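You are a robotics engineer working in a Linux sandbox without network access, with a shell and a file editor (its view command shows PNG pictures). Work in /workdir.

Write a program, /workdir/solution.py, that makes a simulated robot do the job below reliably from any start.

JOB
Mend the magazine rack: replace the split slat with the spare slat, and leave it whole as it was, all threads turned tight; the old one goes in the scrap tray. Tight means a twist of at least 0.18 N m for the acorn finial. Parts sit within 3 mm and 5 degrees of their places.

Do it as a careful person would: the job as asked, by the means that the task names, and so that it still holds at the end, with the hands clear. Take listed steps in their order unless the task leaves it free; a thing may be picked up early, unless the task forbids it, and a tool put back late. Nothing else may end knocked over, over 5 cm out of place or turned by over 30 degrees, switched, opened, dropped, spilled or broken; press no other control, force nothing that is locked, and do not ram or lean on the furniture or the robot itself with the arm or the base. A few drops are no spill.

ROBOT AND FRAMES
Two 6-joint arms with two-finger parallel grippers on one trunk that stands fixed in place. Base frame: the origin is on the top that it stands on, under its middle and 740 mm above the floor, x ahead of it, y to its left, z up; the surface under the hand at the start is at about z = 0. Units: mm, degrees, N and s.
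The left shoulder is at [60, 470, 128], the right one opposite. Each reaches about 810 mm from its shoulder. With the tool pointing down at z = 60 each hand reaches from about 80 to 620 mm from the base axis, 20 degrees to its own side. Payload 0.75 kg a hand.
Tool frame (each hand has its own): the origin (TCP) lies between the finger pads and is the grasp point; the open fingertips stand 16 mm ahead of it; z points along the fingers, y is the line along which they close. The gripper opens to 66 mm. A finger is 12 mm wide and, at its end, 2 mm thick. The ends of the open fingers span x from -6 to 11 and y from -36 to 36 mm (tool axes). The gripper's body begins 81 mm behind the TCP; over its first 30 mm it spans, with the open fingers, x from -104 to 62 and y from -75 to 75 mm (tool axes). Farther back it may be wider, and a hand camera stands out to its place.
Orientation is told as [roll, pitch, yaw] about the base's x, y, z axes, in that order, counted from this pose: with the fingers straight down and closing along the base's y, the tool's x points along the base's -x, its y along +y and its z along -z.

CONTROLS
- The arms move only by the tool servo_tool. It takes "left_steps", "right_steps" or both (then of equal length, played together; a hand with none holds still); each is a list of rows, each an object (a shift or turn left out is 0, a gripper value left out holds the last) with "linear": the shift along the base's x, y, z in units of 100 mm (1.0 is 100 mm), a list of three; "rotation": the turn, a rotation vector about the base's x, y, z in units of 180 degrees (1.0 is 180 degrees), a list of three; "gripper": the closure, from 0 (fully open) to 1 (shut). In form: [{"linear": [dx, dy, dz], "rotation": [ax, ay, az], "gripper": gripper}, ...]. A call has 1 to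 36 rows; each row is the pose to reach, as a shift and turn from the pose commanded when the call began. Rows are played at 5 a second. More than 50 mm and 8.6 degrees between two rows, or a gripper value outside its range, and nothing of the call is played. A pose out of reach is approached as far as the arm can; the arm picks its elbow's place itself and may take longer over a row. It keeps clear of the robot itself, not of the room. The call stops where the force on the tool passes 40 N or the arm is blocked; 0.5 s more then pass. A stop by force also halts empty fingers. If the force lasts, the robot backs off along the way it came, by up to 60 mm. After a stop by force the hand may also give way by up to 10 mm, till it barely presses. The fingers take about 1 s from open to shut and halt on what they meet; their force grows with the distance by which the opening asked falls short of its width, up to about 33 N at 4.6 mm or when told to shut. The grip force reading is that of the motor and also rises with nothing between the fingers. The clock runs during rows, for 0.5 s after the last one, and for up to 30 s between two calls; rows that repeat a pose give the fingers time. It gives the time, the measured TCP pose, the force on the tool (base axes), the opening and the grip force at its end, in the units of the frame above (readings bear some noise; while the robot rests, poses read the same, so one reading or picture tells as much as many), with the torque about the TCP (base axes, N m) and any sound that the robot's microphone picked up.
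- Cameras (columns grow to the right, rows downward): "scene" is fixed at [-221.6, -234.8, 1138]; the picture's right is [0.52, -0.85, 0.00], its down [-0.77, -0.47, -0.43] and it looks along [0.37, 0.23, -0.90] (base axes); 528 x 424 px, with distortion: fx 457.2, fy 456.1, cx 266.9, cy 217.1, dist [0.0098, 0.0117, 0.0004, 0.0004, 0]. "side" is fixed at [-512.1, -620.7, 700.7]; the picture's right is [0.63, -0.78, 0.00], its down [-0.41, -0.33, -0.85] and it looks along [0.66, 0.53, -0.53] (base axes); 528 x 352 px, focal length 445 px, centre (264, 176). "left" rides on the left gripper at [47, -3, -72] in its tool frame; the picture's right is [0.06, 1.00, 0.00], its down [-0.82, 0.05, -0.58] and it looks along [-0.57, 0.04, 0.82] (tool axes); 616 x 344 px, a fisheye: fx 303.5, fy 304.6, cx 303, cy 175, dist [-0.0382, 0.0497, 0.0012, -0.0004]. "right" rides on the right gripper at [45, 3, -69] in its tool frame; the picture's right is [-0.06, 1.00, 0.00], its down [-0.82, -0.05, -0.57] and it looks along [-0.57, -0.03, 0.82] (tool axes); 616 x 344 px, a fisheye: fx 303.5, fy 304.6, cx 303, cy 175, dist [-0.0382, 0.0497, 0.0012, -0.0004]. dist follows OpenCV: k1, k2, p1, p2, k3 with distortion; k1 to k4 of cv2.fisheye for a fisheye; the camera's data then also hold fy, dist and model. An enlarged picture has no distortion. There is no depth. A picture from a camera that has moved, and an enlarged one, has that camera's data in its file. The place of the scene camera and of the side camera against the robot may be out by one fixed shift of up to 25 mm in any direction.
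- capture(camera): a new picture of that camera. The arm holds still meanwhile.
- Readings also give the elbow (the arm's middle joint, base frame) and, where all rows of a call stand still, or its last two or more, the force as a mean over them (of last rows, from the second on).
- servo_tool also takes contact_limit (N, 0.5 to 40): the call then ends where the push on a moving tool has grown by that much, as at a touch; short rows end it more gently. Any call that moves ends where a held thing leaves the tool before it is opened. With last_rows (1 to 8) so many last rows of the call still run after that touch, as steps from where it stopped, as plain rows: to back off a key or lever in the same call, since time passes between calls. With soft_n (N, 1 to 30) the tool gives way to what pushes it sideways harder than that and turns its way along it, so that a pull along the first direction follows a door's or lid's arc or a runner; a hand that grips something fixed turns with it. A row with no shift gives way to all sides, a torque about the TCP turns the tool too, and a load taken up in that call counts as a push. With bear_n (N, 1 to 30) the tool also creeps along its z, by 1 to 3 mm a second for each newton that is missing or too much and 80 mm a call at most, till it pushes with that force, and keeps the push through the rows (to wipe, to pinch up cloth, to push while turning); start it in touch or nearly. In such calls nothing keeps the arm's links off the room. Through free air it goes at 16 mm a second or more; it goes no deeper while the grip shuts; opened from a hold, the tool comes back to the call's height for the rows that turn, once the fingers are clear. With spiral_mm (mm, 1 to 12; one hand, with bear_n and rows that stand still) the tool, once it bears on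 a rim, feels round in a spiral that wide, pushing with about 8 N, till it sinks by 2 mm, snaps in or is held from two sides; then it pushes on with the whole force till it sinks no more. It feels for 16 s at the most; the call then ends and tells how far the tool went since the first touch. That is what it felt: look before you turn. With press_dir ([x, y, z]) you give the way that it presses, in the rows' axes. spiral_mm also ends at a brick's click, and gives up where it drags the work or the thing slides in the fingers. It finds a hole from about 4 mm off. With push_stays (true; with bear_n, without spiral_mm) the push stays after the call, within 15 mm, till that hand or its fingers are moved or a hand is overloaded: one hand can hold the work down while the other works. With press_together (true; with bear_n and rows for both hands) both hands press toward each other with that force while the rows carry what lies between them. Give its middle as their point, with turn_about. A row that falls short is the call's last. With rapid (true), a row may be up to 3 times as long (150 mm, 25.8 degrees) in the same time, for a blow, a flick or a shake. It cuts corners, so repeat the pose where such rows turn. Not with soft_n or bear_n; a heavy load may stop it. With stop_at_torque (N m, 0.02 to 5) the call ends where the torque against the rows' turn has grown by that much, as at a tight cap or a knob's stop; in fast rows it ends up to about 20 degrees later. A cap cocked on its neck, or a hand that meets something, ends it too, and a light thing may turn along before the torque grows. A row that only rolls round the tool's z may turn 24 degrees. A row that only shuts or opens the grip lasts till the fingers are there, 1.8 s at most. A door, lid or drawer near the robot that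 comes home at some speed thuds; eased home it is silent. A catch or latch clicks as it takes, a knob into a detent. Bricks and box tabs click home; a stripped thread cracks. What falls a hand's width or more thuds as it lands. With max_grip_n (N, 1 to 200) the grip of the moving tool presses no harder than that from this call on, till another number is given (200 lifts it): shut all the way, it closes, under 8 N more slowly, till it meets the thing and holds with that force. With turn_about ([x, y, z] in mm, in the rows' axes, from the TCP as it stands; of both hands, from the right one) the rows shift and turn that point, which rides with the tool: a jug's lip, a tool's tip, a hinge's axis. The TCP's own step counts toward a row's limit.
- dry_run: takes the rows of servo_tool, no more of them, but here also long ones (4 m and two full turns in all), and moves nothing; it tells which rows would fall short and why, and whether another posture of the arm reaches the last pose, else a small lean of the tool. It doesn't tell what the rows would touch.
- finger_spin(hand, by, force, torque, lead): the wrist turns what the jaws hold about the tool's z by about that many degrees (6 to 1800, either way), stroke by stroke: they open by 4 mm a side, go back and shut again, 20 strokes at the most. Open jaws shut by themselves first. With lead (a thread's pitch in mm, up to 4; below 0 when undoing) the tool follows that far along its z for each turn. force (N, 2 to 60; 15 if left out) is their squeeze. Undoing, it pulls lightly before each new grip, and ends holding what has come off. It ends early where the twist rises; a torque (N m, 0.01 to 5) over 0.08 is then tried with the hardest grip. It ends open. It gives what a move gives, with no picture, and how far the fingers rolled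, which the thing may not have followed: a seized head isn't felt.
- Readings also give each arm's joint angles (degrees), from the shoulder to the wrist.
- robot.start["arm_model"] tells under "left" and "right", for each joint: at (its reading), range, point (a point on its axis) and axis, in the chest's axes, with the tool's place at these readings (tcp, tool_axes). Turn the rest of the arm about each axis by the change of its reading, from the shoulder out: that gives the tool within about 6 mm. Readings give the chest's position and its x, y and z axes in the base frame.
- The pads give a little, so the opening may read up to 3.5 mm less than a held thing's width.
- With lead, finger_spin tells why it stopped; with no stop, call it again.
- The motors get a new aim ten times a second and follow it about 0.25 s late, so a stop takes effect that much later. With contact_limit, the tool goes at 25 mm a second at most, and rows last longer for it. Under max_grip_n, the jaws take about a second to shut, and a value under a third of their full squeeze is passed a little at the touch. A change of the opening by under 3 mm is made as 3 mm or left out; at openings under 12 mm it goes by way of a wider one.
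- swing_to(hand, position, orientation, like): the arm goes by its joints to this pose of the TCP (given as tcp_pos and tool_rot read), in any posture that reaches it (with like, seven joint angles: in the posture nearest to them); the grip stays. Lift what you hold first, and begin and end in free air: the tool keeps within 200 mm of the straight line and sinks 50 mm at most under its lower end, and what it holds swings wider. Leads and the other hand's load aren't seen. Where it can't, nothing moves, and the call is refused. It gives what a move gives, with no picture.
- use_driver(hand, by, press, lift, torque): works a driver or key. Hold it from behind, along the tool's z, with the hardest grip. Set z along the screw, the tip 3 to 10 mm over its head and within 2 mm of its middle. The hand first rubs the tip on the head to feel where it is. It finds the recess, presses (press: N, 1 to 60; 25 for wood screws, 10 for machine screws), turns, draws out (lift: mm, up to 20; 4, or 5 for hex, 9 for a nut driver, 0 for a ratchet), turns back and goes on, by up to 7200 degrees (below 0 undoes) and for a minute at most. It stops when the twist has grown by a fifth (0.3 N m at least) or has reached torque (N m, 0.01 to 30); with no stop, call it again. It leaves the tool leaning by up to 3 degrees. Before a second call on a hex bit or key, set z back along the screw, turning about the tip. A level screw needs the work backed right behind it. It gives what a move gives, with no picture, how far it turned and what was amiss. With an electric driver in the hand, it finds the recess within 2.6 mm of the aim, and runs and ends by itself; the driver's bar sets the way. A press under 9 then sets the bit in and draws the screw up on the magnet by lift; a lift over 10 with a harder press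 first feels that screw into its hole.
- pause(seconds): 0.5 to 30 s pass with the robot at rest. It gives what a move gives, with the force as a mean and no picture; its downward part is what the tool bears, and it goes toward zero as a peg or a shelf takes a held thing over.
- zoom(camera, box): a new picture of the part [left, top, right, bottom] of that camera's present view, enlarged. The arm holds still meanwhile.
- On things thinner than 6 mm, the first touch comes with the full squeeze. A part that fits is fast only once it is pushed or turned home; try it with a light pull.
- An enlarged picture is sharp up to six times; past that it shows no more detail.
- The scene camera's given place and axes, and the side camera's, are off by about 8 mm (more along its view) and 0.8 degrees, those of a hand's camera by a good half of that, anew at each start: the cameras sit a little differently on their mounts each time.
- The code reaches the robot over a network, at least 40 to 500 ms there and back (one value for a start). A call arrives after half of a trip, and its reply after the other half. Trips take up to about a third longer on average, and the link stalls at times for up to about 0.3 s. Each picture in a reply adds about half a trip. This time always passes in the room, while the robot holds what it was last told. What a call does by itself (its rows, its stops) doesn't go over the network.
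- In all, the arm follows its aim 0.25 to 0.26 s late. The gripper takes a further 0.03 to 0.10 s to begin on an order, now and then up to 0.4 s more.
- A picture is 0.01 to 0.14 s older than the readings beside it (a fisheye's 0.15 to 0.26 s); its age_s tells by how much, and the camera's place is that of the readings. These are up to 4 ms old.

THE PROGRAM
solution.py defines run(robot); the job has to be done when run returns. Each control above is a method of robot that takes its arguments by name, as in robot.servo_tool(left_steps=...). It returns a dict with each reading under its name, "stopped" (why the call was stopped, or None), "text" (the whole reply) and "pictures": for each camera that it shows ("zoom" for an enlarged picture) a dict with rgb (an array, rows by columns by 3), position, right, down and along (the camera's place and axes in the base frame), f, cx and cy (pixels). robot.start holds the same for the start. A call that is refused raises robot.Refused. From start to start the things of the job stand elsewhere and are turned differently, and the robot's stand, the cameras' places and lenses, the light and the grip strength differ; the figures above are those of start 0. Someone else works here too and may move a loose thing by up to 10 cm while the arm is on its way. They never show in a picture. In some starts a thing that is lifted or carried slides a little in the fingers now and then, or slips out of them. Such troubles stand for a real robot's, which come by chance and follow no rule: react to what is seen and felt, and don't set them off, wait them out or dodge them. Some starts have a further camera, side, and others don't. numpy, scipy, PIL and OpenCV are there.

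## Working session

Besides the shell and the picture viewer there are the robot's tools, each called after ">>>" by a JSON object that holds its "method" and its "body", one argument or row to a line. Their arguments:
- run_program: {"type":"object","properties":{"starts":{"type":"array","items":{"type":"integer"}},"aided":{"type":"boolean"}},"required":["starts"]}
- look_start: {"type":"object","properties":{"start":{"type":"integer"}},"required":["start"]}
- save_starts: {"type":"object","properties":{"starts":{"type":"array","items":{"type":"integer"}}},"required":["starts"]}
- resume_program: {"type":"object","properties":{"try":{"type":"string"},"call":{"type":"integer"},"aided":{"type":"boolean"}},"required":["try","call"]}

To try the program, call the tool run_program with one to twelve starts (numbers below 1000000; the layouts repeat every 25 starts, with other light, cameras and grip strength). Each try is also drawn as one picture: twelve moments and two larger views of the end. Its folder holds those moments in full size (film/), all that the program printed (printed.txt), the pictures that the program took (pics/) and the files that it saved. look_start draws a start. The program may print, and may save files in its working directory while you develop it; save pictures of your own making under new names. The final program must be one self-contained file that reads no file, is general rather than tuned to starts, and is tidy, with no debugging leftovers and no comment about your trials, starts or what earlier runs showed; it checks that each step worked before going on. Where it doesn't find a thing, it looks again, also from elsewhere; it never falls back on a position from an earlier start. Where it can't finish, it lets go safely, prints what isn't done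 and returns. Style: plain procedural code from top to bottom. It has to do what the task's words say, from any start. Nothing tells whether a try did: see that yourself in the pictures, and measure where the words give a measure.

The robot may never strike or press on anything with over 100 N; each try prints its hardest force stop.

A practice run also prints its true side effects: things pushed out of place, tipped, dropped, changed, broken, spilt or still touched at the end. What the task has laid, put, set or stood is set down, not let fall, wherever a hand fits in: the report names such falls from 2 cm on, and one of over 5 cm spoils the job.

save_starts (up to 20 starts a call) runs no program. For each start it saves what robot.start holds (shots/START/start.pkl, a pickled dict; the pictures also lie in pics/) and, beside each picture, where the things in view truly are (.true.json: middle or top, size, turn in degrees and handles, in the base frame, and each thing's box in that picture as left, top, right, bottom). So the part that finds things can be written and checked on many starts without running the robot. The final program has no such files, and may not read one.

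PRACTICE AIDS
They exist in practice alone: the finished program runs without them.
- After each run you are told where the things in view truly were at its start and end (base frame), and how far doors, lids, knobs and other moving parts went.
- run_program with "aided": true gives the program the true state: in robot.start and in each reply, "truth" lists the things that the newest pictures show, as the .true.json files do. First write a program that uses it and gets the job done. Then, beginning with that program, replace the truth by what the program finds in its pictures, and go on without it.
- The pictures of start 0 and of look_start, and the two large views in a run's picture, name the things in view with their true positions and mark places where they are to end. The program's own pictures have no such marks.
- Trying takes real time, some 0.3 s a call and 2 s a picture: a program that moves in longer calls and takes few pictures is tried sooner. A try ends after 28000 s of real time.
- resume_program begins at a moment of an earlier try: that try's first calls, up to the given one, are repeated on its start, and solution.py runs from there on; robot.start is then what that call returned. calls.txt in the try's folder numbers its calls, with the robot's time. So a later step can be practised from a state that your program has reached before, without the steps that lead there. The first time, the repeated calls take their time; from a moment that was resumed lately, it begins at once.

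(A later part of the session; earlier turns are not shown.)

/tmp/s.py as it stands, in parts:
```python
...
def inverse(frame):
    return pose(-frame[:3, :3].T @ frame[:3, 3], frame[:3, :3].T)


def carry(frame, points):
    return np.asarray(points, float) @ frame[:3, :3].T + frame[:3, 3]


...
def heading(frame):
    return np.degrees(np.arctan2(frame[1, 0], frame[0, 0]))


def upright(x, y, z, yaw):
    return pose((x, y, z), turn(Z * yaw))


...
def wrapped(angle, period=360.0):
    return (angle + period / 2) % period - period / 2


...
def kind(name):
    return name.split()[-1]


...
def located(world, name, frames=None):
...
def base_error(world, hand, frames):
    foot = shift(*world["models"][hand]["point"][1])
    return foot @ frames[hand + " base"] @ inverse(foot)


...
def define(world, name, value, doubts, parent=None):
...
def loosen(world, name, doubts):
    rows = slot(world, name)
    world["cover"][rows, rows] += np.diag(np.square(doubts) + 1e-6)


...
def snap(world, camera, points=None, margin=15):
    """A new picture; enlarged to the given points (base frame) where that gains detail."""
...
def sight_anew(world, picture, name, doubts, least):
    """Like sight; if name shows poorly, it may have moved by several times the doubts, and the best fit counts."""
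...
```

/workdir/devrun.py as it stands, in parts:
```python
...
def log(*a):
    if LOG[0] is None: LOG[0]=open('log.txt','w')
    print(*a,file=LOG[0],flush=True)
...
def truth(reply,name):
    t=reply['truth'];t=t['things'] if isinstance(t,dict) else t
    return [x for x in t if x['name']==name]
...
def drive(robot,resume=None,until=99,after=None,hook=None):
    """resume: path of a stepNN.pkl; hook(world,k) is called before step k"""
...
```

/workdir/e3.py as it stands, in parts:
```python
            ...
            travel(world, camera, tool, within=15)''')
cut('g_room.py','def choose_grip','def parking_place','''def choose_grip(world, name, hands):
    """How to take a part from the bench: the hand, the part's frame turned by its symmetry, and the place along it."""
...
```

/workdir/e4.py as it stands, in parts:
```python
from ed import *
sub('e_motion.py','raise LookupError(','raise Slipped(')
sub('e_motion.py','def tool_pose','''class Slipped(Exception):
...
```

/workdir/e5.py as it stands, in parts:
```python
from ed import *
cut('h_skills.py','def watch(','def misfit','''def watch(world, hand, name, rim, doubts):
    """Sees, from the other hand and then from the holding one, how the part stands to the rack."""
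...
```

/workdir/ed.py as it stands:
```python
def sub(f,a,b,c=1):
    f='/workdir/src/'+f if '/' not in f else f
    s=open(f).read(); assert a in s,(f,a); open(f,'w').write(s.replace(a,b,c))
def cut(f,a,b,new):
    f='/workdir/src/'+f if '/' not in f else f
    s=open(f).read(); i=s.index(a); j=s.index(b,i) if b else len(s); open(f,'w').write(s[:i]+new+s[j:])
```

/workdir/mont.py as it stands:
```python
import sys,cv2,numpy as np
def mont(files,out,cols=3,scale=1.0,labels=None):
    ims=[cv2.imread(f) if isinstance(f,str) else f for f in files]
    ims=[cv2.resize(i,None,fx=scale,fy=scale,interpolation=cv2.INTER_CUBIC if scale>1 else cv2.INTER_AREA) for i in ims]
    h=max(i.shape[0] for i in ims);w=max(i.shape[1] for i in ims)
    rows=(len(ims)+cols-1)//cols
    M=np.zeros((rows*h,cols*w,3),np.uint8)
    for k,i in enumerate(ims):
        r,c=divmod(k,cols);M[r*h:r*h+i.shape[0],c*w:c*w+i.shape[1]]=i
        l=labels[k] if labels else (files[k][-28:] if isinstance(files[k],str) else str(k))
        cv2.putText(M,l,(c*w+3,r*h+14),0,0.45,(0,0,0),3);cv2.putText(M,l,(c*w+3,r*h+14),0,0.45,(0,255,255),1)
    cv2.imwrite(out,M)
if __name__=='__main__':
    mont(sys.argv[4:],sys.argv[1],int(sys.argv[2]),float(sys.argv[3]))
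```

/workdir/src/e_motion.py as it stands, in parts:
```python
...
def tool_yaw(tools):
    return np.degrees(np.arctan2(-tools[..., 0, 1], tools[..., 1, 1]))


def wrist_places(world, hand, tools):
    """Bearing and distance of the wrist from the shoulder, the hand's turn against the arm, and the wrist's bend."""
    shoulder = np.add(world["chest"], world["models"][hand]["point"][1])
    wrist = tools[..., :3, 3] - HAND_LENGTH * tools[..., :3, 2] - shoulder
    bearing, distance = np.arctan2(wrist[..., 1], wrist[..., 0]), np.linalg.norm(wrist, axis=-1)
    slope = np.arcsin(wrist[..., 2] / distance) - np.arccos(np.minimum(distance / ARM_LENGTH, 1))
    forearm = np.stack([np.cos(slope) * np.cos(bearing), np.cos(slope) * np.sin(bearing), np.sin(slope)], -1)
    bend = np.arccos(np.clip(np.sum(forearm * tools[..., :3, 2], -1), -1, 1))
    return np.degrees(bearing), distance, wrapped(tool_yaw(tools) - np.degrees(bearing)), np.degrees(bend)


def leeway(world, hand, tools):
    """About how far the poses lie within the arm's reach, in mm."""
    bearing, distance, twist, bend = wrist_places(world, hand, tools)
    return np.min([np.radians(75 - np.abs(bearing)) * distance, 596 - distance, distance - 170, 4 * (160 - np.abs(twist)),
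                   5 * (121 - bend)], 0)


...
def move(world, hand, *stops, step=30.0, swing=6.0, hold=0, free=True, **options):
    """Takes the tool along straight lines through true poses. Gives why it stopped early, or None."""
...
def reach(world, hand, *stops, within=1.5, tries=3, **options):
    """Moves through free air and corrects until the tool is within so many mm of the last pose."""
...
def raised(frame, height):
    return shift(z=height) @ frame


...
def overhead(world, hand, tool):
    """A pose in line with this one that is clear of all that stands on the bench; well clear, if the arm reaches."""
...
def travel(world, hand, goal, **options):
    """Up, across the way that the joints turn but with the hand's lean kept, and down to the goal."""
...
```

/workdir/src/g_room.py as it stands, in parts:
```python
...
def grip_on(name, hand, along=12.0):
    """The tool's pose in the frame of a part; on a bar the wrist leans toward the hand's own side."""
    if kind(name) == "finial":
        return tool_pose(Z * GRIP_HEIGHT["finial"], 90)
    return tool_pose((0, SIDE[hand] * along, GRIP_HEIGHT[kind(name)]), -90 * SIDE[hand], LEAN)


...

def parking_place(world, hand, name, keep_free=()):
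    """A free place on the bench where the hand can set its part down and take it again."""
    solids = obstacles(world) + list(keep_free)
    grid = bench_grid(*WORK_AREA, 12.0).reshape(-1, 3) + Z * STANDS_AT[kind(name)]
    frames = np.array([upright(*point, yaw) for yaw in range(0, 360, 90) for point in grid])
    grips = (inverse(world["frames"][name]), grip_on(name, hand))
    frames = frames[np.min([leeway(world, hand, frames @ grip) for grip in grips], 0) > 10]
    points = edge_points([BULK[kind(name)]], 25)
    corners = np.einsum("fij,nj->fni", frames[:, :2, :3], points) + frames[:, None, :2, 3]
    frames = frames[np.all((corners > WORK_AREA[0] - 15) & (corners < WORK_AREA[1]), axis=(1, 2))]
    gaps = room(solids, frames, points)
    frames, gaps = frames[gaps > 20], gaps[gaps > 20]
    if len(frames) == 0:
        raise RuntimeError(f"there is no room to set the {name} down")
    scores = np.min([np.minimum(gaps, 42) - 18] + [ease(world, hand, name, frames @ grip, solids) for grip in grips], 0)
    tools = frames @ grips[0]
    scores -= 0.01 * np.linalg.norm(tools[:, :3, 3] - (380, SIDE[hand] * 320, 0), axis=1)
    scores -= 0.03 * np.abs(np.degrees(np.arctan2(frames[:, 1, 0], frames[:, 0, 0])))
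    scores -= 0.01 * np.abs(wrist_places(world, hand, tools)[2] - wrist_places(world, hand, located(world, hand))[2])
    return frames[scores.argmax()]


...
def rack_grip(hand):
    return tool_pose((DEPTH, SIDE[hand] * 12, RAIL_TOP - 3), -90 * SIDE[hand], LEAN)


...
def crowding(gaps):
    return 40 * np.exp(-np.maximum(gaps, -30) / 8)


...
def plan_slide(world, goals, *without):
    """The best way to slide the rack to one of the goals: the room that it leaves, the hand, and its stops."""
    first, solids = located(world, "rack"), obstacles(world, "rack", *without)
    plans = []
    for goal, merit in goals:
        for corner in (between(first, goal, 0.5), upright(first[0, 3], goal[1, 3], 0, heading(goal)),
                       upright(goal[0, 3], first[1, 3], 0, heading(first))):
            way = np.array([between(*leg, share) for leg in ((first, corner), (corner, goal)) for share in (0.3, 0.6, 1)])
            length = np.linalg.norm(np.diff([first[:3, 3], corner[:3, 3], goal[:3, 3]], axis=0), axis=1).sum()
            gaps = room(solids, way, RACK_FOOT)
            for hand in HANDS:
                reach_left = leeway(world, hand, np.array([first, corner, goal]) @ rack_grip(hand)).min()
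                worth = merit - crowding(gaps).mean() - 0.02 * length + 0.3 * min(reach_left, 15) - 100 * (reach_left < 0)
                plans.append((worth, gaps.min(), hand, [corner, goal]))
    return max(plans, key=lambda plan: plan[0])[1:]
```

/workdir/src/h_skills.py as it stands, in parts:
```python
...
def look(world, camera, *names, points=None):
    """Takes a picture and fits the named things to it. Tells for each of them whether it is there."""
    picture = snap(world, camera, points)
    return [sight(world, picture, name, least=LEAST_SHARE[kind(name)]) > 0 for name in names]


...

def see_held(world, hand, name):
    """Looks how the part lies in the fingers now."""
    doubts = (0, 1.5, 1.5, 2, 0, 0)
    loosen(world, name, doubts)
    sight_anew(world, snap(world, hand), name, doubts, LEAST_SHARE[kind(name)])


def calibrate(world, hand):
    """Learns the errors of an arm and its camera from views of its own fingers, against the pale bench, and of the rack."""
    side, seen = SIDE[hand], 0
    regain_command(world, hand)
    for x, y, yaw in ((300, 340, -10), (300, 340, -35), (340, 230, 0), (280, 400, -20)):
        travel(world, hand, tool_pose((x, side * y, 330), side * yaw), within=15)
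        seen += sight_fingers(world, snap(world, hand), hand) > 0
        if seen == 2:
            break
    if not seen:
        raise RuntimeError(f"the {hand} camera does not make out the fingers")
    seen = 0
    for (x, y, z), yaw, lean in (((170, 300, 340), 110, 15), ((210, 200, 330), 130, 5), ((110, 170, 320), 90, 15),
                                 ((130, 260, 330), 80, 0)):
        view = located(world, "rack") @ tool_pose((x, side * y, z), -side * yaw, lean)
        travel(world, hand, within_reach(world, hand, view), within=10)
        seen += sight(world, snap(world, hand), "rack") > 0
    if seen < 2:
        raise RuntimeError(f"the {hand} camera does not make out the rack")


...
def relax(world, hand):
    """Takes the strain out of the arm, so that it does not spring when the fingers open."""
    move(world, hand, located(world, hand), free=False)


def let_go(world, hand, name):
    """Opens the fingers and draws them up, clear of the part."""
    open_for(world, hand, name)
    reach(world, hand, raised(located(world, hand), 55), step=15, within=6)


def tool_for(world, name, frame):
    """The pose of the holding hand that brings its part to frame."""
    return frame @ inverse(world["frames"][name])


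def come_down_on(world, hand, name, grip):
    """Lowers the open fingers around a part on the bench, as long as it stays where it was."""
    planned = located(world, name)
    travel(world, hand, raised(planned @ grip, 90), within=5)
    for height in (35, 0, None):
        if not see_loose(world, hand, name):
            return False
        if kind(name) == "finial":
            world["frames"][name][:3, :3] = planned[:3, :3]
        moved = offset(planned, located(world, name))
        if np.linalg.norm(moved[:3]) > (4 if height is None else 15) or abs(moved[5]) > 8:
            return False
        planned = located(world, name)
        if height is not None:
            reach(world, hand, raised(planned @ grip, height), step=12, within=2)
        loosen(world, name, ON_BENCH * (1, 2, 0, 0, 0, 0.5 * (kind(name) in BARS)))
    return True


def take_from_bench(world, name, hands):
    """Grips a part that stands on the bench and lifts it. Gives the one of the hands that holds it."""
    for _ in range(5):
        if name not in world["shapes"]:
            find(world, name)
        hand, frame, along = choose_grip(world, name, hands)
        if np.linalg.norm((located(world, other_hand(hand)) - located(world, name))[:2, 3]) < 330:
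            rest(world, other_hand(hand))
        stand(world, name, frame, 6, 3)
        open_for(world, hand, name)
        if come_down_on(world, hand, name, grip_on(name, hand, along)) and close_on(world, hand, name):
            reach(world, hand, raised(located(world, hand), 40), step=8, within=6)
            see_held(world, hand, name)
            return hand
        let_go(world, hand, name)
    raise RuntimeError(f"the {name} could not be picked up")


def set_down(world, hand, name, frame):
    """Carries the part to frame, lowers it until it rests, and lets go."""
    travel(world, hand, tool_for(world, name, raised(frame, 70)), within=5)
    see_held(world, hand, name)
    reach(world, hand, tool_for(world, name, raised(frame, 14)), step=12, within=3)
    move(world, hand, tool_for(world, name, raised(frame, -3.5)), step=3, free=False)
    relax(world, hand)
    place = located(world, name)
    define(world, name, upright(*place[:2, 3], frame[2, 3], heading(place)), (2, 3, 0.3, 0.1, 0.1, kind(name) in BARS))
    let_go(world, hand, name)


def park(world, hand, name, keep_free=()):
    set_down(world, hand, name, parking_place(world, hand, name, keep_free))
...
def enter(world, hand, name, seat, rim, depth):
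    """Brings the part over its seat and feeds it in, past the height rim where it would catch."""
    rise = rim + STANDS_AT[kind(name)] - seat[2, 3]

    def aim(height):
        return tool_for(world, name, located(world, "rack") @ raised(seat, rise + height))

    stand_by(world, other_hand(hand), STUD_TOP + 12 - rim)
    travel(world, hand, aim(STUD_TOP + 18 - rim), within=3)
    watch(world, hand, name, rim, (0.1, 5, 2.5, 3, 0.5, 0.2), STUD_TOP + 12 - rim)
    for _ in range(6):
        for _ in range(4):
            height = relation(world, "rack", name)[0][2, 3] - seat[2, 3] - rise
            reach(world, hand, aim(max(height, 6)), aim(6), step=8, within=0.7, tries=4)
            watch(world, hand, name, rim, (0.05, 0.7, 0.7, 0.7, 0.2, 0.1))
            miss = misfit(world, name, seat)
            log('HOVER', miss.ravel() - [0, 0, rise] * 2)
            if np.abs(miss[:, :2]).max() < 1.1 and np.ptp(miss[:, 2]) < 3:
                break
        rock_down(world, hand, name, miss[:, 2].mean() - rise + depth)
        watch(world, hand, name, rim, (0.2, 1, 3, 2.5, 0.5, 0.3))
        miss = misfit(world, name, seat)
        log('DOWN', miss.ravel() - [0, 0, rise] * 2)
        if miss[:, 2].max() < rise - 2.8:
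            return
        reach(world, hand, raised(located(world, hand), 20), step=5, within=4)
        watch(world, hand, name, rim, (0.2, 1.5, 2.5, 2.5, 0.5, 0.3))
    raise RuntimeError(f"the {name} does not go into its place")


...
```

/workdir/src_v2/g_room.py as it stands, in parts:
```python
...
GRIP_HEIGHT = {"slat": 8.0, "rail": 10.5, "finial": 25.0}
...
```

```bash
cd /workdir && cat > mv.py <<'E'
import json,sys,glob,numpy as np
for run in sorted(sum([glob.glob('runs/%s_start*'%r) for r in sys.argv[1:]],[])):
    try: L=[json.loads(l) for l in open(run+'/truth.jsonl')]
    except Exception: continue
    last={}
    for c,n,t in L:
        now={}
        for x in t:
            if x[1][2]<24 and x[0]!='scrap': now.setdefault(x[0],[]).append(x)
        for name,xs in now.items():
            for x in xs:
                known=last.setdefault(name,[])
                d=[np.linalg.norm(np.subtract(x[1],k[1][1])[:2]) for k in known]
                if not d or min(d)>12:
                    known.append((c,x))
    print(run,{k:[(c,[int(v) for v in x[1]],int(x[2]))+((x[3],) if x[3] and x[3]>5 else ()) for c,x in v] for k,v in last.items() if len(v)>{'ash slat':3,'acorn finial':2}.get(k,1)})
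E
python3 mv.py 025 028 029 | cut -c1-420
```

```text
runs/025_start0 {'acorn finial': [(132, [262, -371, 19], 97), (209, [383, 322, 19], -120), (551, [344, 375, 19], -120)]}
runs/025_start1 {'spare slat': [(1, [122, -318, 12], -22), (314, [148, -160, 12], -90)]}
runs/025_start2 {}
runs/025_start3 {}
runs/025_start4 {'spare slat': [(1, [75, -330, 12], -169), (325, [145, -262, 12], 180)]}
runs/025_start5 {}
runs/025_start6 {'spare slat': [(1, [82, -309, 12], -167), (310, [177, -263, 12], 0)], 'acorn finial': [(129, [282, -323, 19], 106), (203, [377, 324, 19], -122), (631, [268, -249, 19], 106)]}
runs/025_start7 {}
runs/028_start10 {'spare slat': [(1, [116, -340, 12], -4), (377, [158, -335, 12], 0)]}
runs/028_start11 {'spare slat': [(1, [104, -324, 12], 180), (313, [156, -298, 12], 180)]}
runs/028_start12 {'spare slat': [(1, [78, -330, 12], -10), (318, [270, -354, 22], -91)]}
runs/028_start13 {'spare slat': [(1, [126, -319, 12], 175), (324, [279, -352, 12], 90)]}
runs/028_start14 {}
runs/028_start15 {}
runs/028_start16 {'spare slat': [(1, [52, -336, 12], 11), (330, [199, -366, 21], 89), (389, [198, -8, 12], -91), (443, [185, -8, 12], -84), (444, [168, -10, 12], -79)], 'ash slat': [(252, [371, 426, 23], 0), (273, [396, 148, 12], -90), (289, [303, 377, 12], 0), (419, [408, 151, 12], -84)]}
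runs/028_start18 {}
runs/028_start19 {}
runs/028_start2 {}
runs/028_start8 {'top rail': [(230, [425, 116, 21], -91), (489, [414, 67, 8], -90)]}
runs/028_start9 {'spare slat': [(1, [323, -295, 12], -86), (60, [350, -360, 12], -91)]}
runs/029_start10 {'spare slat': [(1, [116, -340, 12], -4), (318, [145, -325, 12], 0)]}
runs/029_start16 {'spare slat': [(1, [52, -336, 12], 11), (330, [203, -362, 12], 90)], 'top rail': [(232, [467, 221, 22], -91), (600, [487, 168, 8], -90)]}
runs/029_start17 {}
runs/029_start20 {'spare slat': [(1, [119, -317, 12], -180), (319, [187, -272, 12], 179)]}
runs/029_start21 {'spare slat': [(1, [106, -330, 12], -11), (331, [148, -193, 12], -91)], 'acorn finial': [(152, [207, -278, 19], 115), (228, [378, 319, 19], -110), (685, [167, -203, 19], 115)]}
runs/029_start22 {}
runs/029_start23 {}
runs/029_start24 {}
runs/029_start25 {'top rail': [(229, [468, 224, 21], -90), (494, [502, 268, 8], -90)]}
runs/029_start26 {'spare slat': [(1, [122, -318, 12], -22), (323, [149, -165, 12], -90)]}
runs/029_start28 {'spare slat': [(1, [122, -317, 12], -175), (318, [188, -263, 12], 0)]}
runs/029_start29 {'spare slat': [(1, [75, -330, 12], -169), (320, [253, -361, 12], 89)]}
```

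```bash
cd /workdir && cat > sl.py <<'E'
import re,glob,sys,numpy as np
for f in sorted(sum([glob.glob('runs/%s_start*/log.txt'%r) for r in sys.argv[1:]],[])):
    holder=None;out=[];since=0;step=0;n=0
    for l in open(f):
        m=re.match(r'=== STEP (\d+)',l)
        if m: step=int(m[1])
        m=re.match(r'mv \d+ (\w) .* o ([\d.]+)',l)
        if m and (9<float(m[2])<13 or 24<float(m[2])<33):
            if holder!=m[1]: n=0
            holder=m[1]
        elif m and m[1]==holder: holder=None
        if l.startswith('DOWN'): n=99
        m=re.match(r'  see (\d+) (\w+) camera f(\d+) (.*) share ([\d.]+) n (\d+) step \[(.*?)\] sur ([\d.]+)',l)
        if m and holder and m[4].split()[-1] in('slat','rail','finial') and m[2][0]==holder and m[3]=='303':
            n+=1
            s=np.array(m[7].split(),float)
            if n<=2 and (abs(s[2])>2.5 or abs(s[3])>3 or 'REJ' in l): out.append('%d#%s %s %s %s%s'%(step,m[1],m[4][-8:],m[5],s[1:4].round(1),'REJ'*('REJ' in l)))
    print(f.split('/')[1],'; '.join(out))
E
python3 sl.py 023 025 028 029 | cut -c1-330; grep -h "left the tool" -A1 runs/0*/log.txt | cut -c1-150
```

```text
023_start17 
023_start21 
023_start4 
023_start8 
025_start0 
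025_start1 10#133 are slat 0.63 [-3.1 -2.7 -0.9]
025_start2 
025_start3 
025_start4 
025_start5 8#106 r 4 slat 0.70 [-0.1 -2.7 -1.6]
025_start6 16#374 t finial 0.30 [ 0.3  0.1 -0. ]REJ
025_start7 
028_start10 8#115 r 4 slat 0.71 [ 0.2 -3.6  0.2]
028_start11 10#109 are slat 0.19 [ 0.2 -0.4  0.6]REJ; 10#110 are slat 0.54 [  0.  -11.7  -9.5]; 12#208 r 5 slat 0.72 [ 1.1 -3.8  0.4]
028_start12 8#093 r 4 slat 0.63 [ 0.  -3.   0.6]
028_start13 3#053 t finial 0.28 [-0.2 -0.4  0.6]REJ; 3#054 t finial 0.27 [ 0.1 -1.1  0.9]REJ
028_start14 
028_start15 8#089 r 4 slat 0.69 [-0.1 -3.  -1.7]; 11#148 r 4 slat 0.65 [-0.9 -2.7 -1.3]
028_start16 10#106 are slat 0.20 [-0.2  0.8  2.1]REJ
028_start18 
028_start19 
028_start2 
028_start8 
028_start9 3#060 t finial 0.33 [ 0.  -0.2  0.1]REJ; 3#061 t finial 0.31 [-0.1 -0.  -0. ]REJ; 6#092 r 6 slat 0.63 [ 0.1 -3.1  0.4]; 8#102 r 4 slat 0.30 [ 0.  -0.9  0.1]REJ; 8#103 r 4 slat 0.70 [ -1.3 -18.3   1.1]
029_start10 8#095 r 4 slat 0.73 [ 0.2 -3.3  0.2]; 11#142 r 4 slat 0.75 [ 0.8 -2.9  0.3]
029_start16 11#150 r 4 slat 0.30 [-0.2  0.5 -0.3]REJ
029_start17 
029_start20 
029_start21 6#100 r 6 slat 0.31 [-0.1 -1.5 -0.5]REJ; 6#101 r 6 slat 0.66 [ -0.3 -13.6   1.5]
029_start22 6#086 r 6 slat 0.60 [ 0.3 -3.4  1.5]
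029_start23 8#092 r 4 slat 0.73 [-0.2 -3.2 -1.5]; 11#133 r 4 slat 0.77 [ 1.2 -3.2  0.5]
029_start24 
029_start25 
029_start26 7#090 r 5 slat 0.13 [ 0.1 -0.1  1. ]REJ; 7#091 r 5 slat 0.16 [-0.3  8.4  2.9]REJ
029_start28 3#054 t finial 0.85 [-0.4 -3.   0.1]
029_start29 
STOPPED call 321 stopped in row 7 (right hand): the held thing left the tool; the commanded pose is now the measured one
mv 685 r [ 205.6 -344.9   61. ] err [ 0.9 -0.2  1.9] [ 0.3 -0.8 -0.3] dq [-0.  -0.8  0.2 -0.1 -0.2  0.3] F [-0.8, 0.6, -0.2] o 0.0 stopped in row 7 (r
Traceback (most recent call last):
--
STOPPED call 217 stopped in row 26 (left hand): the held thing left the tool; the commanded pose is now the measured one
mv 417 l [464.  251.9  93.1] err [ 0.7  1.1 -1. ] [0.1 0.1 0.1] dq [-0.1  0.2 -0.1 -0.   0.1  0. ] F [0.0, 1.2, -0.6] o 0.0 stopped in row 26 (left ha
mv 422 l [464.5 252.5 147.1] err [-0.8  1.  -3. ] [ 0.3  0.2 -0.3] dq [ 0.   0.1  0.3 -0.2 -0.1 -0.2] F [2.6, -1.4, -6.9] o 55.2  ?
--
STOPPED call 227 stopped in row 26 (left hand): the held thing left the tool; the commanded pose is now the measured one
SOUND None ['heard: thud']
mv 454 l [464.  252.5  91.1] err [ 0.8  1.7 -0.7] [0.1 0.1 0.3] dq [-0.2  0.1 -0.  -0.1  0.1  0.1] F [-4.6, 0.5, -1.9] o 0.0 stopped in row 26 (left h
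Traceback (most recent call last):
--
STOPPED call 247 stopped in row 6 (left hand): the held thing left the tool; the commanded pose is now the measured one
mv 498 l [466.2 252.2  59.9] err [-1.   0.9 -2.8] [ 0.3  0.3 -0.2] dq [ 0.   0.2  0.1 -0.2  0.1 -0.1] F [-1.5, 1.3, -0.3] o 0.0 stopped in row 6 (left
Traceback (most recent call last):
--
STOPPED call 265 stopped in row 6 (left hand): the held thing left the tool; the commanded pose is now the measured one
mv 540 l [465.4 254.8  59.9] err [-0.9  0.9 -2.3] [ 0.3  0.3 -0.2] dq [ 0.   0.2  0.  -0.2  0.2 -0.1] F [-0.7, 0.4, 0.2] o 0.0 stopped in row 6 (left 
Traceback (most recent call last):
--
STOPPED call 524 stopped in row 4 (left hand): the held thing left the tool; the commanded pose is now the measured one
mv 1021 l [192.   36.3 260.2] err [273.6 204.6 -95.5] [ 1.   0.3 -8.5] dq [-48.    9.5   4.6  11.8  -4.2 -58.9] F [5.6, -0.8, 2.6] o 0.0 stopped in ro
Traceback (most recent call last):
```

```bash
cd /workdir && cat > tz.py <<'E'
import json,sys
run,a,b=sys.argv[1],int(sys.argv[2]),int(sys.argv[3])
for l in open(run+'/truth.jsonl'):
    c,n,t=json.loads(l)
    if a<=n<=b: print(c,n,[x for x in t if 'slat' in x[0] and (x[1][2]>200 or 14<x[1][2]<50 or x[3] or abs(x[1][0]-190)>40)])
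E
for x in "028_start9 102" "029_start21 100" "029_start26 090" "028_start11 109"; do set -- $x; echo == $1; grep -B4 -A6 "see $2 " runs/$1/log.txt | cut -c1-150; python3 tz.py runs/$1 $((10#$2-2)) $((10#$2+2)) | cut -c1-250; done; python3 mont.py v/m.png 2 1 runs/028_start9/fit103.jpg runs/029_start21/fit101.jpg runs/029_start26/fit090.jpg runs/028_start11/fit110.jpg
```

```text
== 028_start9
  see 100 left camera f303 rack share 0.56 n 82 step [-0.36 -0.09  0.03 -0.01  0.01 -0.  ] sur 0.6 sd [0.29 0.58 0.33 0.12 0.11 0.15] 
mv 567 l [192.3 -10.4 257.6] err [-0.9  0.5  0.3] [ 0.1  0.1 -0.3] dq [ 0.  -0.1  0.   0.1  0.1 -0.3] F [-4.3, 13.6, -8.1] o 10.5  
  see 101 left camera f303 rack share 0.54 n 68 step [ 0.15 -0.06 -0.27 -0.01  0.02 -0.1 ] sur 0.6 sd [0.41 0.63 0.42 0.12 0.1  0.21] 
mv 574 l [224.6 336.   92.8] err [-0.4  2.2  1.4] [-0.2 -0.4 -0.2] dq [-0.3 -0.7  0.3 -0.1  0.1 -0.4] F [1.5, 1.0, 4.4] o 10.5  
  see 102 left camera f303 number 4 slat share 0.30 n 23 step [ 0.49  0.01 -0.88  0.09  0.89  0.13] sur 1.9 sd [0.18 2.06 1.71 1.08 0.98 0.14] REJECTE
  see 103 left camera f303 number 4 slat share 0.70 n 52 step [ -0.17  -1.32 -18.27   1.14  -0.3    0.13] sur 3.0 sd [0.16 5.1  0.97 0.85 0.97 0.1 ] 
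mv 577 l [226.5 335.9  54.3] err [ 1.1 -0.1  1. ] [-0.1 -0.4 -0.3] dq [ 0.1 -0.3 -0.1 -0.2 -0.1 -0.1] F [0.6, -0.5, 4.0] o 10.5  
mv 579 l [226.5 335.9  36.8] err [ 0.6 -0.3  1.6] [ 0.  -0.3  0.1] dq [ 0.1 -0.3 -0.1 -0.2  0.1  0.4] F [-0.5, 1.0, 4.9] o 10.5  
mv 580 l [227.1 335.6  38.3] err [-0.1  0.1 -0.1] [-0.  0. -0.] dq [-0. -0.  0.  0. -0. -0.] F [1.6, -0.8, 2.4] o 10.5  
mv 583 l [226.6 335.5  93.2] err [ 1.7 -0.8  3.4] [-0.5 -1.   0.1] dq [-0.  -0.8 -0.1 -0.  -0.2  0. ] F [1.0, -0.1, -7.5] o 34.7  
  see 104 left camera f303 number 4 slat share 0.47 n 32 step [ 0.54 -0.78  0.12 -0.02  0.   -0.04] sur 0.4 sd [0.18 2.06 0.71 0.21 0.21 0.2 ] 
293 100 [['spare slat', [350.0, -360.0, 12.0], -91.0, 0], ['ash slat', [410.0, 152.0, 12.0], -91.0, 0], ['ash slat', [377.0, 439.0, 12.0], 0.0, 0]]
294 100 [['spare slat', [350.0, -360.0, 12.0], -91.0, 0], ['ash slat', [196.0, -26.0, 233.0], -92.0, 3], ['ash slat', [410.0, 152.0, 12.0], -91.0, 0], ['ash slat', [377.0, 439.0, 12.0], 0.0, 0]]
295 100 [['spare slat', [350.0, -360.0, 12.0], -91.0, 0], ['ash slat', [197.0, -26.0, 233.0], -91.0, 3], ['ash slat', [410.0, 152.0, 12.0], -91.0, 0], ['ash slat', [377.0, 439.0, 12.0], 0.0, 0]]
296 101 [['spare slat', [350.0, -360.0, 12.0], -91.0, 0], ['ash slat', [218.0, 334.0, 69.0], 180.0, 4], ['ash slat', [410.0, 152.0, 12.0], -91.0, 0], ['ash slat', [377.0, 439.0, 12.0], 0.0, 0]]
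297 101 [['spare slat', [350.0, -360.0, 12.0], -91.0, 0], ['ash slat', [218.0, 334.0, 68.0], 180.0, 4], ['ash slat', [410.0, 152.0, 12.0], -91.0, 0], ['ash slat', [377.0, 439.0, 12.0], 0.0, 0]]
298 102 [['spare slat', [350.0, -360.0, 12.0], -91.0, 0], ['ash slat', [218.0, 334.0, 68.0], 180.0, 4], ['ash slat', [410.0, 152.0, 12.0], -91.0, 0], ['ash slat', [377.0, 439.0, 12.0], 0.0, 0]]
299 103 [['spare slat', [350.0, -360.0, 12.0], -91.0, 0], ['ash slat', [221.0, 332.0, 30.0], 179.0, 3], ['ash slat', [410.0, 152.0, 12.0], -91.0, 0], ['ash slat', [377.0, 439.0, 12.0], 0.0, 0]]
300 103 [['spare slat', [350.0, -360.0, 12.0], -91.0, 0], ['ash slat', [220.0, 332.0, 14.0], 180.0, 1], ['ash slat', [410.0, 152.0, 12.0], -91.0, 0], ['ash slat', [377.0, 439.0, 12.0], 0.0, 0]]
301 103 [['spare slat', [350.0, -360.0, 12.0], -91.0, 0], ['ash slat', [220.0, 332.0, 13.0], 180.0, 1], ['ash slat', [410.0, 152.0, 12.0], -91.0, 0], ['ash slat', [377.0, 439.0, 12.0], 0.0, 0]]
302 103 [['spare slat', [350.0, -360.0, 12.0], -91.0, 0], ['ash slat', [410.0, 152.0, 12.0], -91.0, 0], ['ash slat', [377.0, 439.0, 12.0], 0.0, 0]]
303 103 [['spare slat', [350.0, -360.0, 12.0], -91.0, 0], ['ash slat', [410.0, 152.0, 12.0], -91.0, 0], ['ash slat', [377.0, 439.0, 12.0], 0.0, 0]]
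304 103 [['spare slat', [350.0, -360.0, 12.0], -91.0, 0], ['ash slat', [410.0, 152.0, 12.0], -91.0, 0], ['ash slat', [377.0, 439.0, 12.0], 0.0, 0]]
305 104 [['spare slat', [350.0, -360.0, 12.0], -91.0, 0], ['ash slat', [410.0, 152.0, 12.0], -91.0, 0], ['ash slat', [377.0, 439.0, 12.0], 0.0, 0]]
306 104 [['spare slat', [350.0, -360.0, 12.0], -91.0, 0], ['ash slat', [410.0, 152.0, 12.0], -91.0, 0], ['ash slat', [377.0, 439.0, 12.0], 0.0, 0]]
307 104 [['spare slat', [350.0, -360.0, 12.0], -91.0, 0], ['ash slat', [410.0, 152.0, 12.0], -91.0, 0], ['ash slat', [377.0, 439.0, 12.0], 0.0, 0]]
== 029_start21
  see 098 left camera f303 rack share 0.52 n 95 step [ 0.01  0.13  0.23  0.01 -0.04  0.01] sur 0.6 sd [0.31 0.54 0.25 0.11 0.09 0.14] 
mv 539 l [192.4  35.8 255.9] err [-0.   0.2 -2.1] [ 0.1  0.1 -0.2] dq [-0.1  0.   0.4  0.1 -0.2 -0.2] F [-3.8, 12.3, -7.6] o 10.9  
  see 099 left camera f303 rack share 0.61 n 75 step [-0.01 -0.12 -0.37 -0.    0.03  0.01] sur 0.8 sd [0.38 0.69 0.37 0.12 0.1  0.2 ] 
mv 547 l [356.8 432.   91. ] err [ 1.9 -0.2  1.7] [-0.1 -0.2 -0.1] dq [-0.1  0.1 -0.4  0.1  0.2 -0.2] F [1.7, 0.5, 4.5] o 10.9  
  see 100 left camera f303 number 6 slat share 0.31 n 23 step [-0.58 -0.06 -1.49 -0.5  -1.03  0.11] sur 2.3 sd [0.19 2.07 1.78 1.94 0.99 0.16] REJECTE
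  see 101 left camera f303 number 6 slat share 0.66 n 49 step [  0.02  -0.29 -13.62   1.53  -0.05   0.19] sur 2.3 sd [0.16 5.45 0.96 0.84 0.97 0.11] 
mv 550 l [355.9 432.   48. ] err [0.3 0.3 0.2] [ 0.2  0.2 -0. ] dq [ 0.   0.1 -0.2 -0.2  0.3  0.1] F [0.9, 0.9, 4.5] o 10.9  
mv 552 l [355.9 432.   30.5] err [ 3.9 -0.3  4.8] [-0.  -0.8  0. ] dq [ 0.  -0.5 -0.5 -0.2  0.2  0.2] F [-1.7, 1.4, 16.2] o 10.9  
mv 553 l [359.8 431.7  35.3] err [ 0.5 -0.3  0.1] [-0.2 -0.2 -0.1] dq [-0.1 -0.   0.1  0.4 -0.3 -0.4] F [5.1, -2.2, 6.3] o 10.9  
mv 557 l [359.8 431.8  90.4] err [-0.3 -1.3  1.8] [-0.5 -0.8  0. ] dq [ 0.1 -0.7  0.5  0.4 -0.7 -0.1] F [0.1, -0.1, -6.9] o 34.9  
  see 102 left camera f303 number 6 slat share 0.61 n 40 step [-0.53 -0.78  0.17 -0.03 -0.01 -0.25] sur 0.4 sd [0.17 2.52 0.81 0.21 0.25 0.19] 
256 98 [['spare slat', [106.0, -330.0, 12.0], -11.0, 0]]
257 98 [['spare slat', [106.0, -330.0, 12.0], -11.0, 0], ['ash slat', [190.0, 22.0, 231.0], -82.0, 2]]
258 98 [['spare slat', [106.0, -330.0, 12.0], -11.0, 0], ['ash slat', [190.0, 22.0, 231.0], -82.0, 2]]
259 99 [['spare slat', [106.0, -330.0, 12.0], -11.0, 0], ['ash slat', [368.0, 428.0, 69.0], 0.0, 2]]
260 99 [['spare slat', [106.0, -330.0, 12.0], -11.0, 0], ['ash slat', [368.0, 428.0, 69.0], 0.0, 2]]
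261 101 [['spare slat', [106.0, -330.0, 12.0], -11.0, 0], ['ash slat', [366.0, 429.0, 25.0], 0.0, 1]]
262 101 [['spare slat', [106.0, -330.0, 12.0], -11.0, 0], ['ash slat', [370.0, 428.0, 12.0], 0.0, 0]]
263 101 [['spare slat', [106.0, -330.0, 12.0], -11.0, 0], ['ash slat', [371.0, 428.0, 12.0], 0.0, 0]]
264 101 [['spare slat', [106.0, -330.0, 12.0], -11.0, 0], ['ash slat', [371.0, 428.0, 12.0], 0.0, 0]]
265 101 [['spare slat', [106.0, -330.0, 12.0], -11.0, 0], ['ash slat', [371.0, 428.0, 12.0], 0.0, 0]]
266 101 [['spare slat', [106.0, -330.0, 12.0], -11.0, 0], ['ash slat', [371.0, 428.0, 12.0], 0.0, 0]]
267 102 [['spare slat', [106.0, -330.0, 12.0], -11.0, 0], ['ash slat', [371.0, 428.0, 12.0], 0.0, 0]]
268 102 [['spare slat', [106.0, -330.0, 12.0], -11.0, 0], ['ash slat', [371.0, 428.0, 12.0], 0.0, 0]]
269 102 [['spare slat', [106.0, -330.0, 12.0], -11.0, 0], ['ash slat', [371.0, 428.0, 12.0], 0.0, 0]]
270 102 [['spare slat', [106.0, -330.0, 12.0], -11.0, 0], ['ash slat', [371.0, 428.0, 12.0], 0.0, 0]]
== 029_start26
  see 088 left camera f303 rack share 0.57 n 178 step [ 0.17 -0.3   0.32 -0.01 -0.01  0.11] sur 1.1 sd [0.19 0.56 0.27 0.11 0.09 0.1 ] 
mv 475 l [195.7  30.9 256.5] err [-0.5 -1.  -1.8] [ 0.2  0.2 -0.5] dq [-0.   0.3 -0.1  0.3  0.  -0.5] F [-3.6, 11.4, -6.0] o 10.9  
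  see 089 left camera f303 rack share 0.57 n 106 step [-0.3  -0.29  0.25  0.    0.04 -0.18] sur 0.7 sd [0.31 0.65 0.33 0.12 0.09 0.16] 
mv 480 l [416.  156.5  91.5] err [ 3.3 -0.1 -1.8] [-0.1  0.   0.2] dq [-0.3  0.5 -0.4  0.1 -0.2 -0.1] F [0.0, -0.5, 4.1] o 10.6  
  see 090 left camera f303 number 5 slat share 0.13 n 16 step [-0.13  0.1  -0.11  1.03 -0.42 -0.02] sur 0.7 sd [0.16 2.05 0.87 0.61 0.59 0.19] REJECTE
  see 091 left camera f303 number 5 slat share 0.16 n 18 step [ 0.03 -0.3   8.39  2.87  0.01 -0.  ] sur 1.4 sd [0.18 6.17 1.03 0.74 0.74 0.2 ] REJECTE
  see 092 left camera f303 number 5 slat share 0.19 n 21 step [-0.1   4.82 -8.63  6.36 -0.3  -0.06] sur 1.1 sd [ 0.14 16.28  3.07  1.51  0.59  0.18] R
mv 483 l [416.  156.5  35.5] err [1.6 0.3 1.5] [ 0.1 -0.1  0.5] dq [-0.  -0.  -0.3 -0.3  0.2  0.7] F [3.0, -0.9, 9.2] o 10.6  
mv 485 l [416.  156.5  18. ] err [ 5.1 -4.  14.7] [-1.4 -1.1  0.6] dq [-0.1 -1.2 -0.8  0.3  0.3  0.4] F [-0.4, 1.3, 21.6] o 10.9  
mv 486 l [421.1 152.5  32.7] err [-0.2  0.  -0.3] [-0.  -0.1 -0.2] dq [ 0.  -0.   0.1 -0.  -0.2 -0.2] F [-0.9, 1.7, 10.4] o 10.9  
mv 489 l [420.  153.   85.1] err [-0.5 -1.2 -3.1] [-0.   0.2 -0.3] dq [ 0.1  0.4  0.   0.2 -0.2 -0.4] F [1.1, -1.4, -6.7] o 34.6  
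265 88 [['spare slat', [122.0, -318.0, 12.0], -22.0, 0], ['ash slat', [371.0, 429.0, 12.0], 0.0, 0]]
266 88 [['spare slat', [122.0, -318.0, 12.0], -22.0, 0], ['ash slat', [201.0, 15.0, 245.0], -89.0, 0], ['ash slat', [371.0, 429.0, 12.0], 0.0, 0]]
267 88 [['spare slat', [122.0, -318.0, 12.0], -22.0, 0], ['ash slat', [201.0, 15.0, 245.0], -89.0, 0], ['ash slat', [371.0, 429.0, 12.0], 0.0, 0]]
268 89 [['spare slat', [122.0, -318.0, 12.0], -22.0, 0], ['ash slat', [422.0, 145.0, 58.0], -89.0, 21], ['ash slat', [371.0, 429.0, 12.0], 0.0, 0]]
269 89 [['spare slat', [122.0, -318.0, 12.0], -22.0, 0], ['ash slat', [422.0, 145.0, 58.0], -89.0, 21], ['ash slat', [371.0, 429.0, 12.0], 0.0, 0]]
270 92 [['spare slat', [122.0, -318.0, 12.0], -22.0, 0], ['ash slat', [420.0, 142.0, 12.0], -89.0, 0], ['ash slat', [371.0, 429.0, 12.0], 0.0, 0]]
271 92 [['spare slat', [122.0, -318.0, 12.0], -22.0, 0], ['ash slat', [424.0, 138.0, 12.0], -89.0, 0], ['ash slat', [371.0, 429.0, 12.0], 0.0, 0]]
272 92 [['spare slat', [122.0, -318.0, 12.0], -22.0, 0], ['ash slat', [424.0, 138.0, 12.0], -89.0, 0], ['ash slat', [371.0, 429.0, 12.0], 0.0, 0]]
273 92 [['spare slat', [122.0, -318.0, 12.0], -22.0, 0], ['ash slat', [424.0, 137.0, 12.0], -89.0, 0], ['ash slat', [371.0, 429.0, 12.0], 0.0, 0]]
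274 92 [['spare slat', [122.0, -318.0, 12.0], -22.0, 0], ['ash slat', [424.0, 137.0, 12.0], -89.0, 0], ['ash slat', [371.0, 429.0, 12.0], 0.0, 0]]
275 92 [['spare slat', [122.0, -318.0, 12.0], -22.0, 0], ['ash slat', [424.0, 137.0, 12.0], -89.0, 0], ['ash slat', [371.0, 429.0, 12.0], 0.0, 0]]
== 028_start11
mv 716 r [ 164.3 -299.1   20.4] err [0.3 0.3 0.5] [ 0.  -0.   0.1] dq [ 0.  -0.  -0.1 -0.1  0.1  0. ] F [1.3, 0.2, 4.8] o 34.8  
  see 108 right camera f303 spare slat share 0.50 n 66 step [ 0.09  0.42 -0.04 -0.03 -0.02  0.07] sur 0.3 sd [0.1  2.45 0.45 0.18 0.18 0.09] 
   there spare slat -2.0
mv 721 r [ 163.8 -298.5   60.1] err [0.  0.3 0.5] [ 0.1 -0.1 -0.2] dq [ 0.  -0.1  0.   0.  -0.   0.2] F [-0.2, 1.3, -7.3] o 10.9  
  see 109 right camera f303 spare slat share 0.19 n 22 step [-0.2   0.15 -0.45  0.64 -0.23  0.03] sur 0.8 sd [0.14 3.6  0.86 0.64 0.62 0.15] REJECTED
  see 110 right camera f303 spare slat share 0.54 n 53 step [ -0.07   0.01 -11.69  -9.49  -0.19  -0.01] sur 2.2 sd [0.12 5.48 1.39 0.58 0.6  0.11] 
mv 730 l [260.3 201.8 250.3] err [-0.2  0.5  0.4] [-0.  -0.2 -0.2] dq [-0.  -0.1  0.  -0.1  0.  -0.2] F [6.7, -6.5, 3.8] o 65.8  
mv 737 r [195.9 -26.9 270. ] err [-0.5  0.7 -3.8] [-0.3  0.1  0.3] dq [ 0.1  0.3  0.3  0.1 -0.2 -0.3] F [5.3, 10.7, 4.7] o 10.8  
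mv 738 r [195.9 -26.9 270. ] err [-0.4 -0.6 -2.1] [-0.6  0.2 -0.2] dq [ 0.1  0.2 -0.  -0.2  0.4  0.4] F [-0.2, 0.7, -5.2] o 10.8  
  see 111 left camera f303 rack share 0.48 n 247 step [-0.46 -0.78 -0.22  0.02  0.04  0.19] sur 0.9 sd [0.26 0.35 0.3  0.07 0.09 0.08] 
  see 112 left camera f303 spare slat share 0.29 n 15 step [-0.02 -0.74  0.08 -0.71  0.04  0.  ] sur 0.3 sd [0.82 2.16 1.1  0.64 0.64 0.28] REJECTED
323 107 [['ash slat', [301.0, 383.0, 12.0], 0.0, 0], ['ash slat', [375.0, 443.0, 12.0], 0.0, 0], ['split slat', [179.0, 221.0, 16.0], 180.0, 0]]
324 107 [['ash slat', [301.0, 383.0, 12.0], 0.0, 0], ['ash slat', [375.0, 443.0, 12.0], 0.0, 0], ['split slat', [179.0, 221.0, 16.0], 180.0, 0]]
325 108 [['ash slat', [301.0, 383.0, 12.0], 0.0, 0], ['ash slat', [375.0, 443.0, 12.0], 0.0, 0], ['split slat', [179.0, 221.0, 16.0], 180.0, 0]]
326 108 [['spare slat', [156.0, -297.0, 41.0], 180.0, 10], ['ash slat', [301.0, 383.0, 12.0], 0.0, 0], ['ash slat', [375.0, 443.0, 12.0], 0.0, 0], ['split slat', [179.0, 221.0, 16.0], 180.0, 0]]
327 108 [['spare slat', [156.0, -297.0, 41.0], 180.0, 10], ['ash slat', [301.0, 383.0, 12.0], 0.0, 0], ['ash slat', [375.0, 443.0, 12.0], 0.0, 0], ['split slat', [179.0, 221.0, 16.0], 180.0, 0]]
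328 109 [['spare slat', [156.0, -297.0, 42.0], 180.0, 10], ['ash slat', [301.0, 383.0, 12.0], 0.0, 0], ['ash slat', [375.0, 443.0, 12.0], 0.0, 0], ['split slat', [179.0, 221.0, 16.0], 180.0, 0]]
329 110 [['spare slat', [157.0, -297.0, 42.0], 180.0, 10], ['ash slat', [301.0, 383.0, 12.0], 0.0, 0], ['ash slat', [375.0, 443.0, 12.0], 0.0, 0], ['split slat', [179.0, 221.0, 16.0], 180.0, 0]]
330 110 [['spare slat', [157.0, -296.0, 43.0], 180.0, 11], ['ash slat', [301.0, 383.0, 12.0], 0.0, 0], ['ash slat', [375.0, 443.0, 12.0], 0.0, 0], ['split slat', [179.0, 221.0, 16.0], 180.0, 0]]
331 110 [['spare slat', [199.0, -12.0, 249.0], 89.0, 1], ['ash slat', [301.0, 383.0, 12.0], 0.0, 0], ['ash slat', [375.0, 443.0, 12.0], 0.0, 0], ['split slat', [179.0, 221.0, 16.0], 180.0, 0]]
332 110 [['spare slat', [199.0, -14.0, 251.0], 89.0, 1], ['ash slat', [301.0, 383.0, 12.0], 0.0, 0], ['ash slat', [375.0, 443.0, 12.0], 0.0, 0], ['split slat', [179.0, 221.0, 16.0], 180.0, 0]]
333 110 [['spare slat', [199.0, -13.0, 251.0], 89.0, 1], ['ash slat', [301.0, 383.0, 12.0], 0.0, 0], ['ash slat', [375.0, 443.0, 12.0], 0.0, 0], ['split slat', [179.0, 221.0, 16.0], 180.0, 0]]
```

View /workdir/v/m.png

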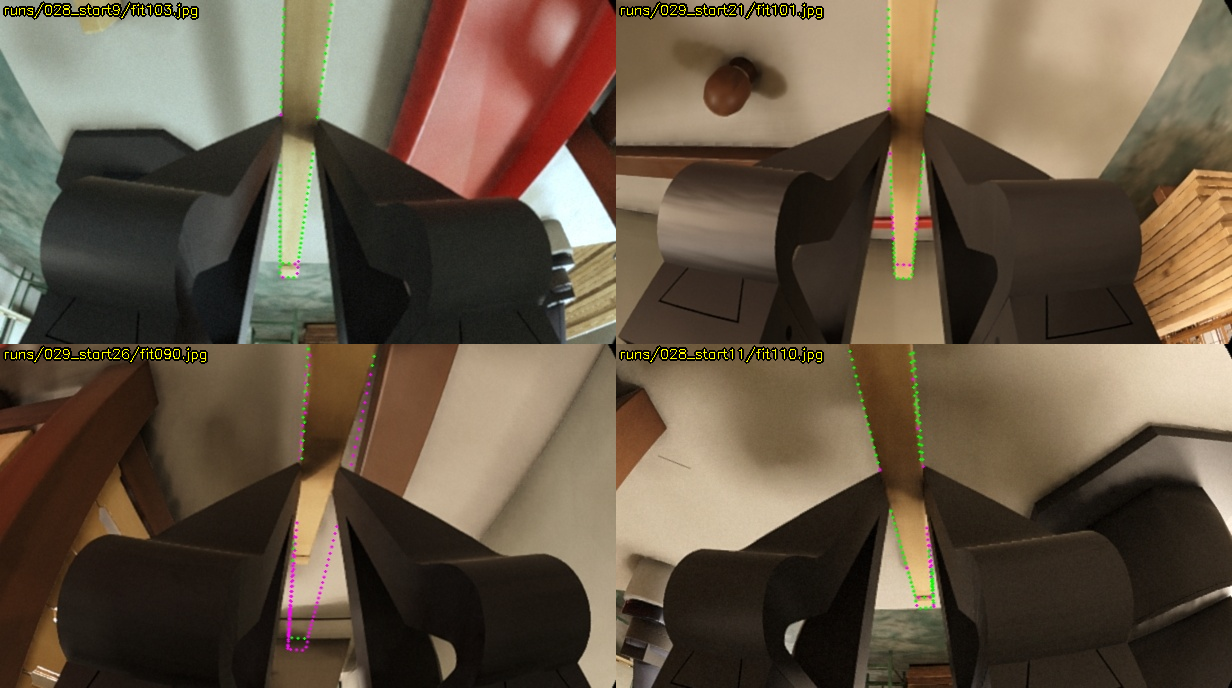

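```bash
cd /workdir
cat > /tmp/p2.py <<'E'
import sys; sys.path.insert(0,'/workdir')
from ed import *
sub('e_motion.py','''    shoulder = np.add(world["chest"], world["models"][hand]["point"][1])
''','''    shoulder = carry(base_error(world, hand, world["frames"]), np.add(world["chest"], world["models"][hand]["point"][1]))
''')
sub('e_motion.py','''    return np.degrees(bearing), distance, wrapped(tool_yaw(tools) - np.degrees(bearing)), np.degrees(bend)
''','''    bearing = np.degrees(bearing) + SIDE[hand] * world["frames"][hand + " joints"][0]
    return bearing, distance, wrapped(tool_yaw(tools) - bearing), np.degrees(bend)
''')
sub('g_room.py','''                reach_left = leeway(world, hand, np.array([first, corner, goal]) @ rack_grip(hand)).min()
                worth = merit - crowding(gaps).mean() - 0.02 * length + 0.3 * min(reach_left, 15) - 100 * (reach_left < 0)
''','''                reach_left = leeway(world, hand, np.array([first, corner, goal]) @ rack_grip(hand)).min()
                worth = merit - crowding(gaps).mean() - 0.02 * length + 0.2 * min(reach_left, 35) - 100 * (reach_left < 0)
''')
cut('h_skills.py','def see_held','def calibrate','''def see_held(world, hand, name):
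    """Looks how the part lies in the fingers now. Tells whether it is still deep in them, and not tipped."""
    doubts = (0, 1.5, 1.5, 2, 0, 0)
    loosen(world, name, doubts)
    seen = sight_anew(world, snap(world, hand), name, doubts, LEAST_SHARE[kind(name)])
    tool = inverse(world["frames"][name])
    tipped = abs(np.degrees(np.arccos(-tool[2, 2]) - np.arccos(-grip_on(name, hand)[2, 2])))
    log('HELD', seen, tool[:3, 3], tipped)
    return (seen or kind(name) == "finial") and tool[2, 3] < GRIP_HEIGHT[kind(name)] + 8 and tipped < 8


''')
sub('h_skills.py','''            see_held(world, hand, name)
            return hand
        let_go(world, hand, name)
    raise RuntimeError(f"the {name} could not be picked up")
''','''            if see_held(world, hand, name):
                return hand
            lower(world, hand, name, raised(located(world, name), STANDS_AT[kind(name)] - located(world, name)[2, 3]))
        else:
            let_go(world, hand, name)
    raise RuntimeError(f"the {name} could not be picked up")
''')
cut('h_skills.py','def set_down','def park','''def set_down(world, hand, name, frame):
    travel(world, hand, tool_for(world, name, raised(frame, 70)), within=5)
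    see_held(world, hand, name)
    lower(world, hand, name, frame)


''')
sub('h_skills.py','def come_down_on','''def lower(world, hand, name, frame):
    """Lowers the part until it rests at frame, and lets go."""
    reach(world, hand, tool_for(world, name, raised(frame, 14)), step=12, within=3)
    move(world, hand, tool_for(world, name, raised(frame, -3.5)), step=3, free=False)
    relax(world, hand)
    place = located(world, name)
    define(world, name, upright(*place[:2, 3], frame[2, 3], heading(place)), (2, 3, 0.3, 0.1, 0.1, kind(name) != "finial"))
    let_go(world, hand, name)


def come_down_on''')
sub('h_skills.py','''            reach(world, hand, raised(located(world, hand), 40), step=8, within=6)
            if see_held(world, hand, name):
                return hand
            lower(world, hand, name, raised(located(world, name), STANDS_AT[kind(name)] - located(world, name)[2, 3]))
''','''            place = located(world, name)
            reach(world, hand, raised(located(world, hand), 40), step=8, within=6)
            if see_held(world, hand, name):
                return hand
            lower(world, hand, name, upright(*place[:2, 3], STANDS_AT[kind(name)], heading(place)))
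''')
sub('h_skills.py','''    travel(world, hand, aim(STUD_TOP + 18 - rim), within=3)
''','''    travel(world, hand, overhead(world, hand, aim(0)), within=8)
    if not see_held(world, hand, name):
        raise RuntimeError(f"the {name} has slid in the fingers")
    reach(world, hand, aim(STUD_TOP + 18 - rim), step=15, within=3)
''')
E
python3 /tmp/p2.py && cat > solution.py <<'E'
import sys; sys.path.insert(0,'/workdir')
import devrun
def run(robot): devrun.drive(robot,resume='/workdir/runs/029_start26/step16.pkl')
E
```

```text
(no output)
```

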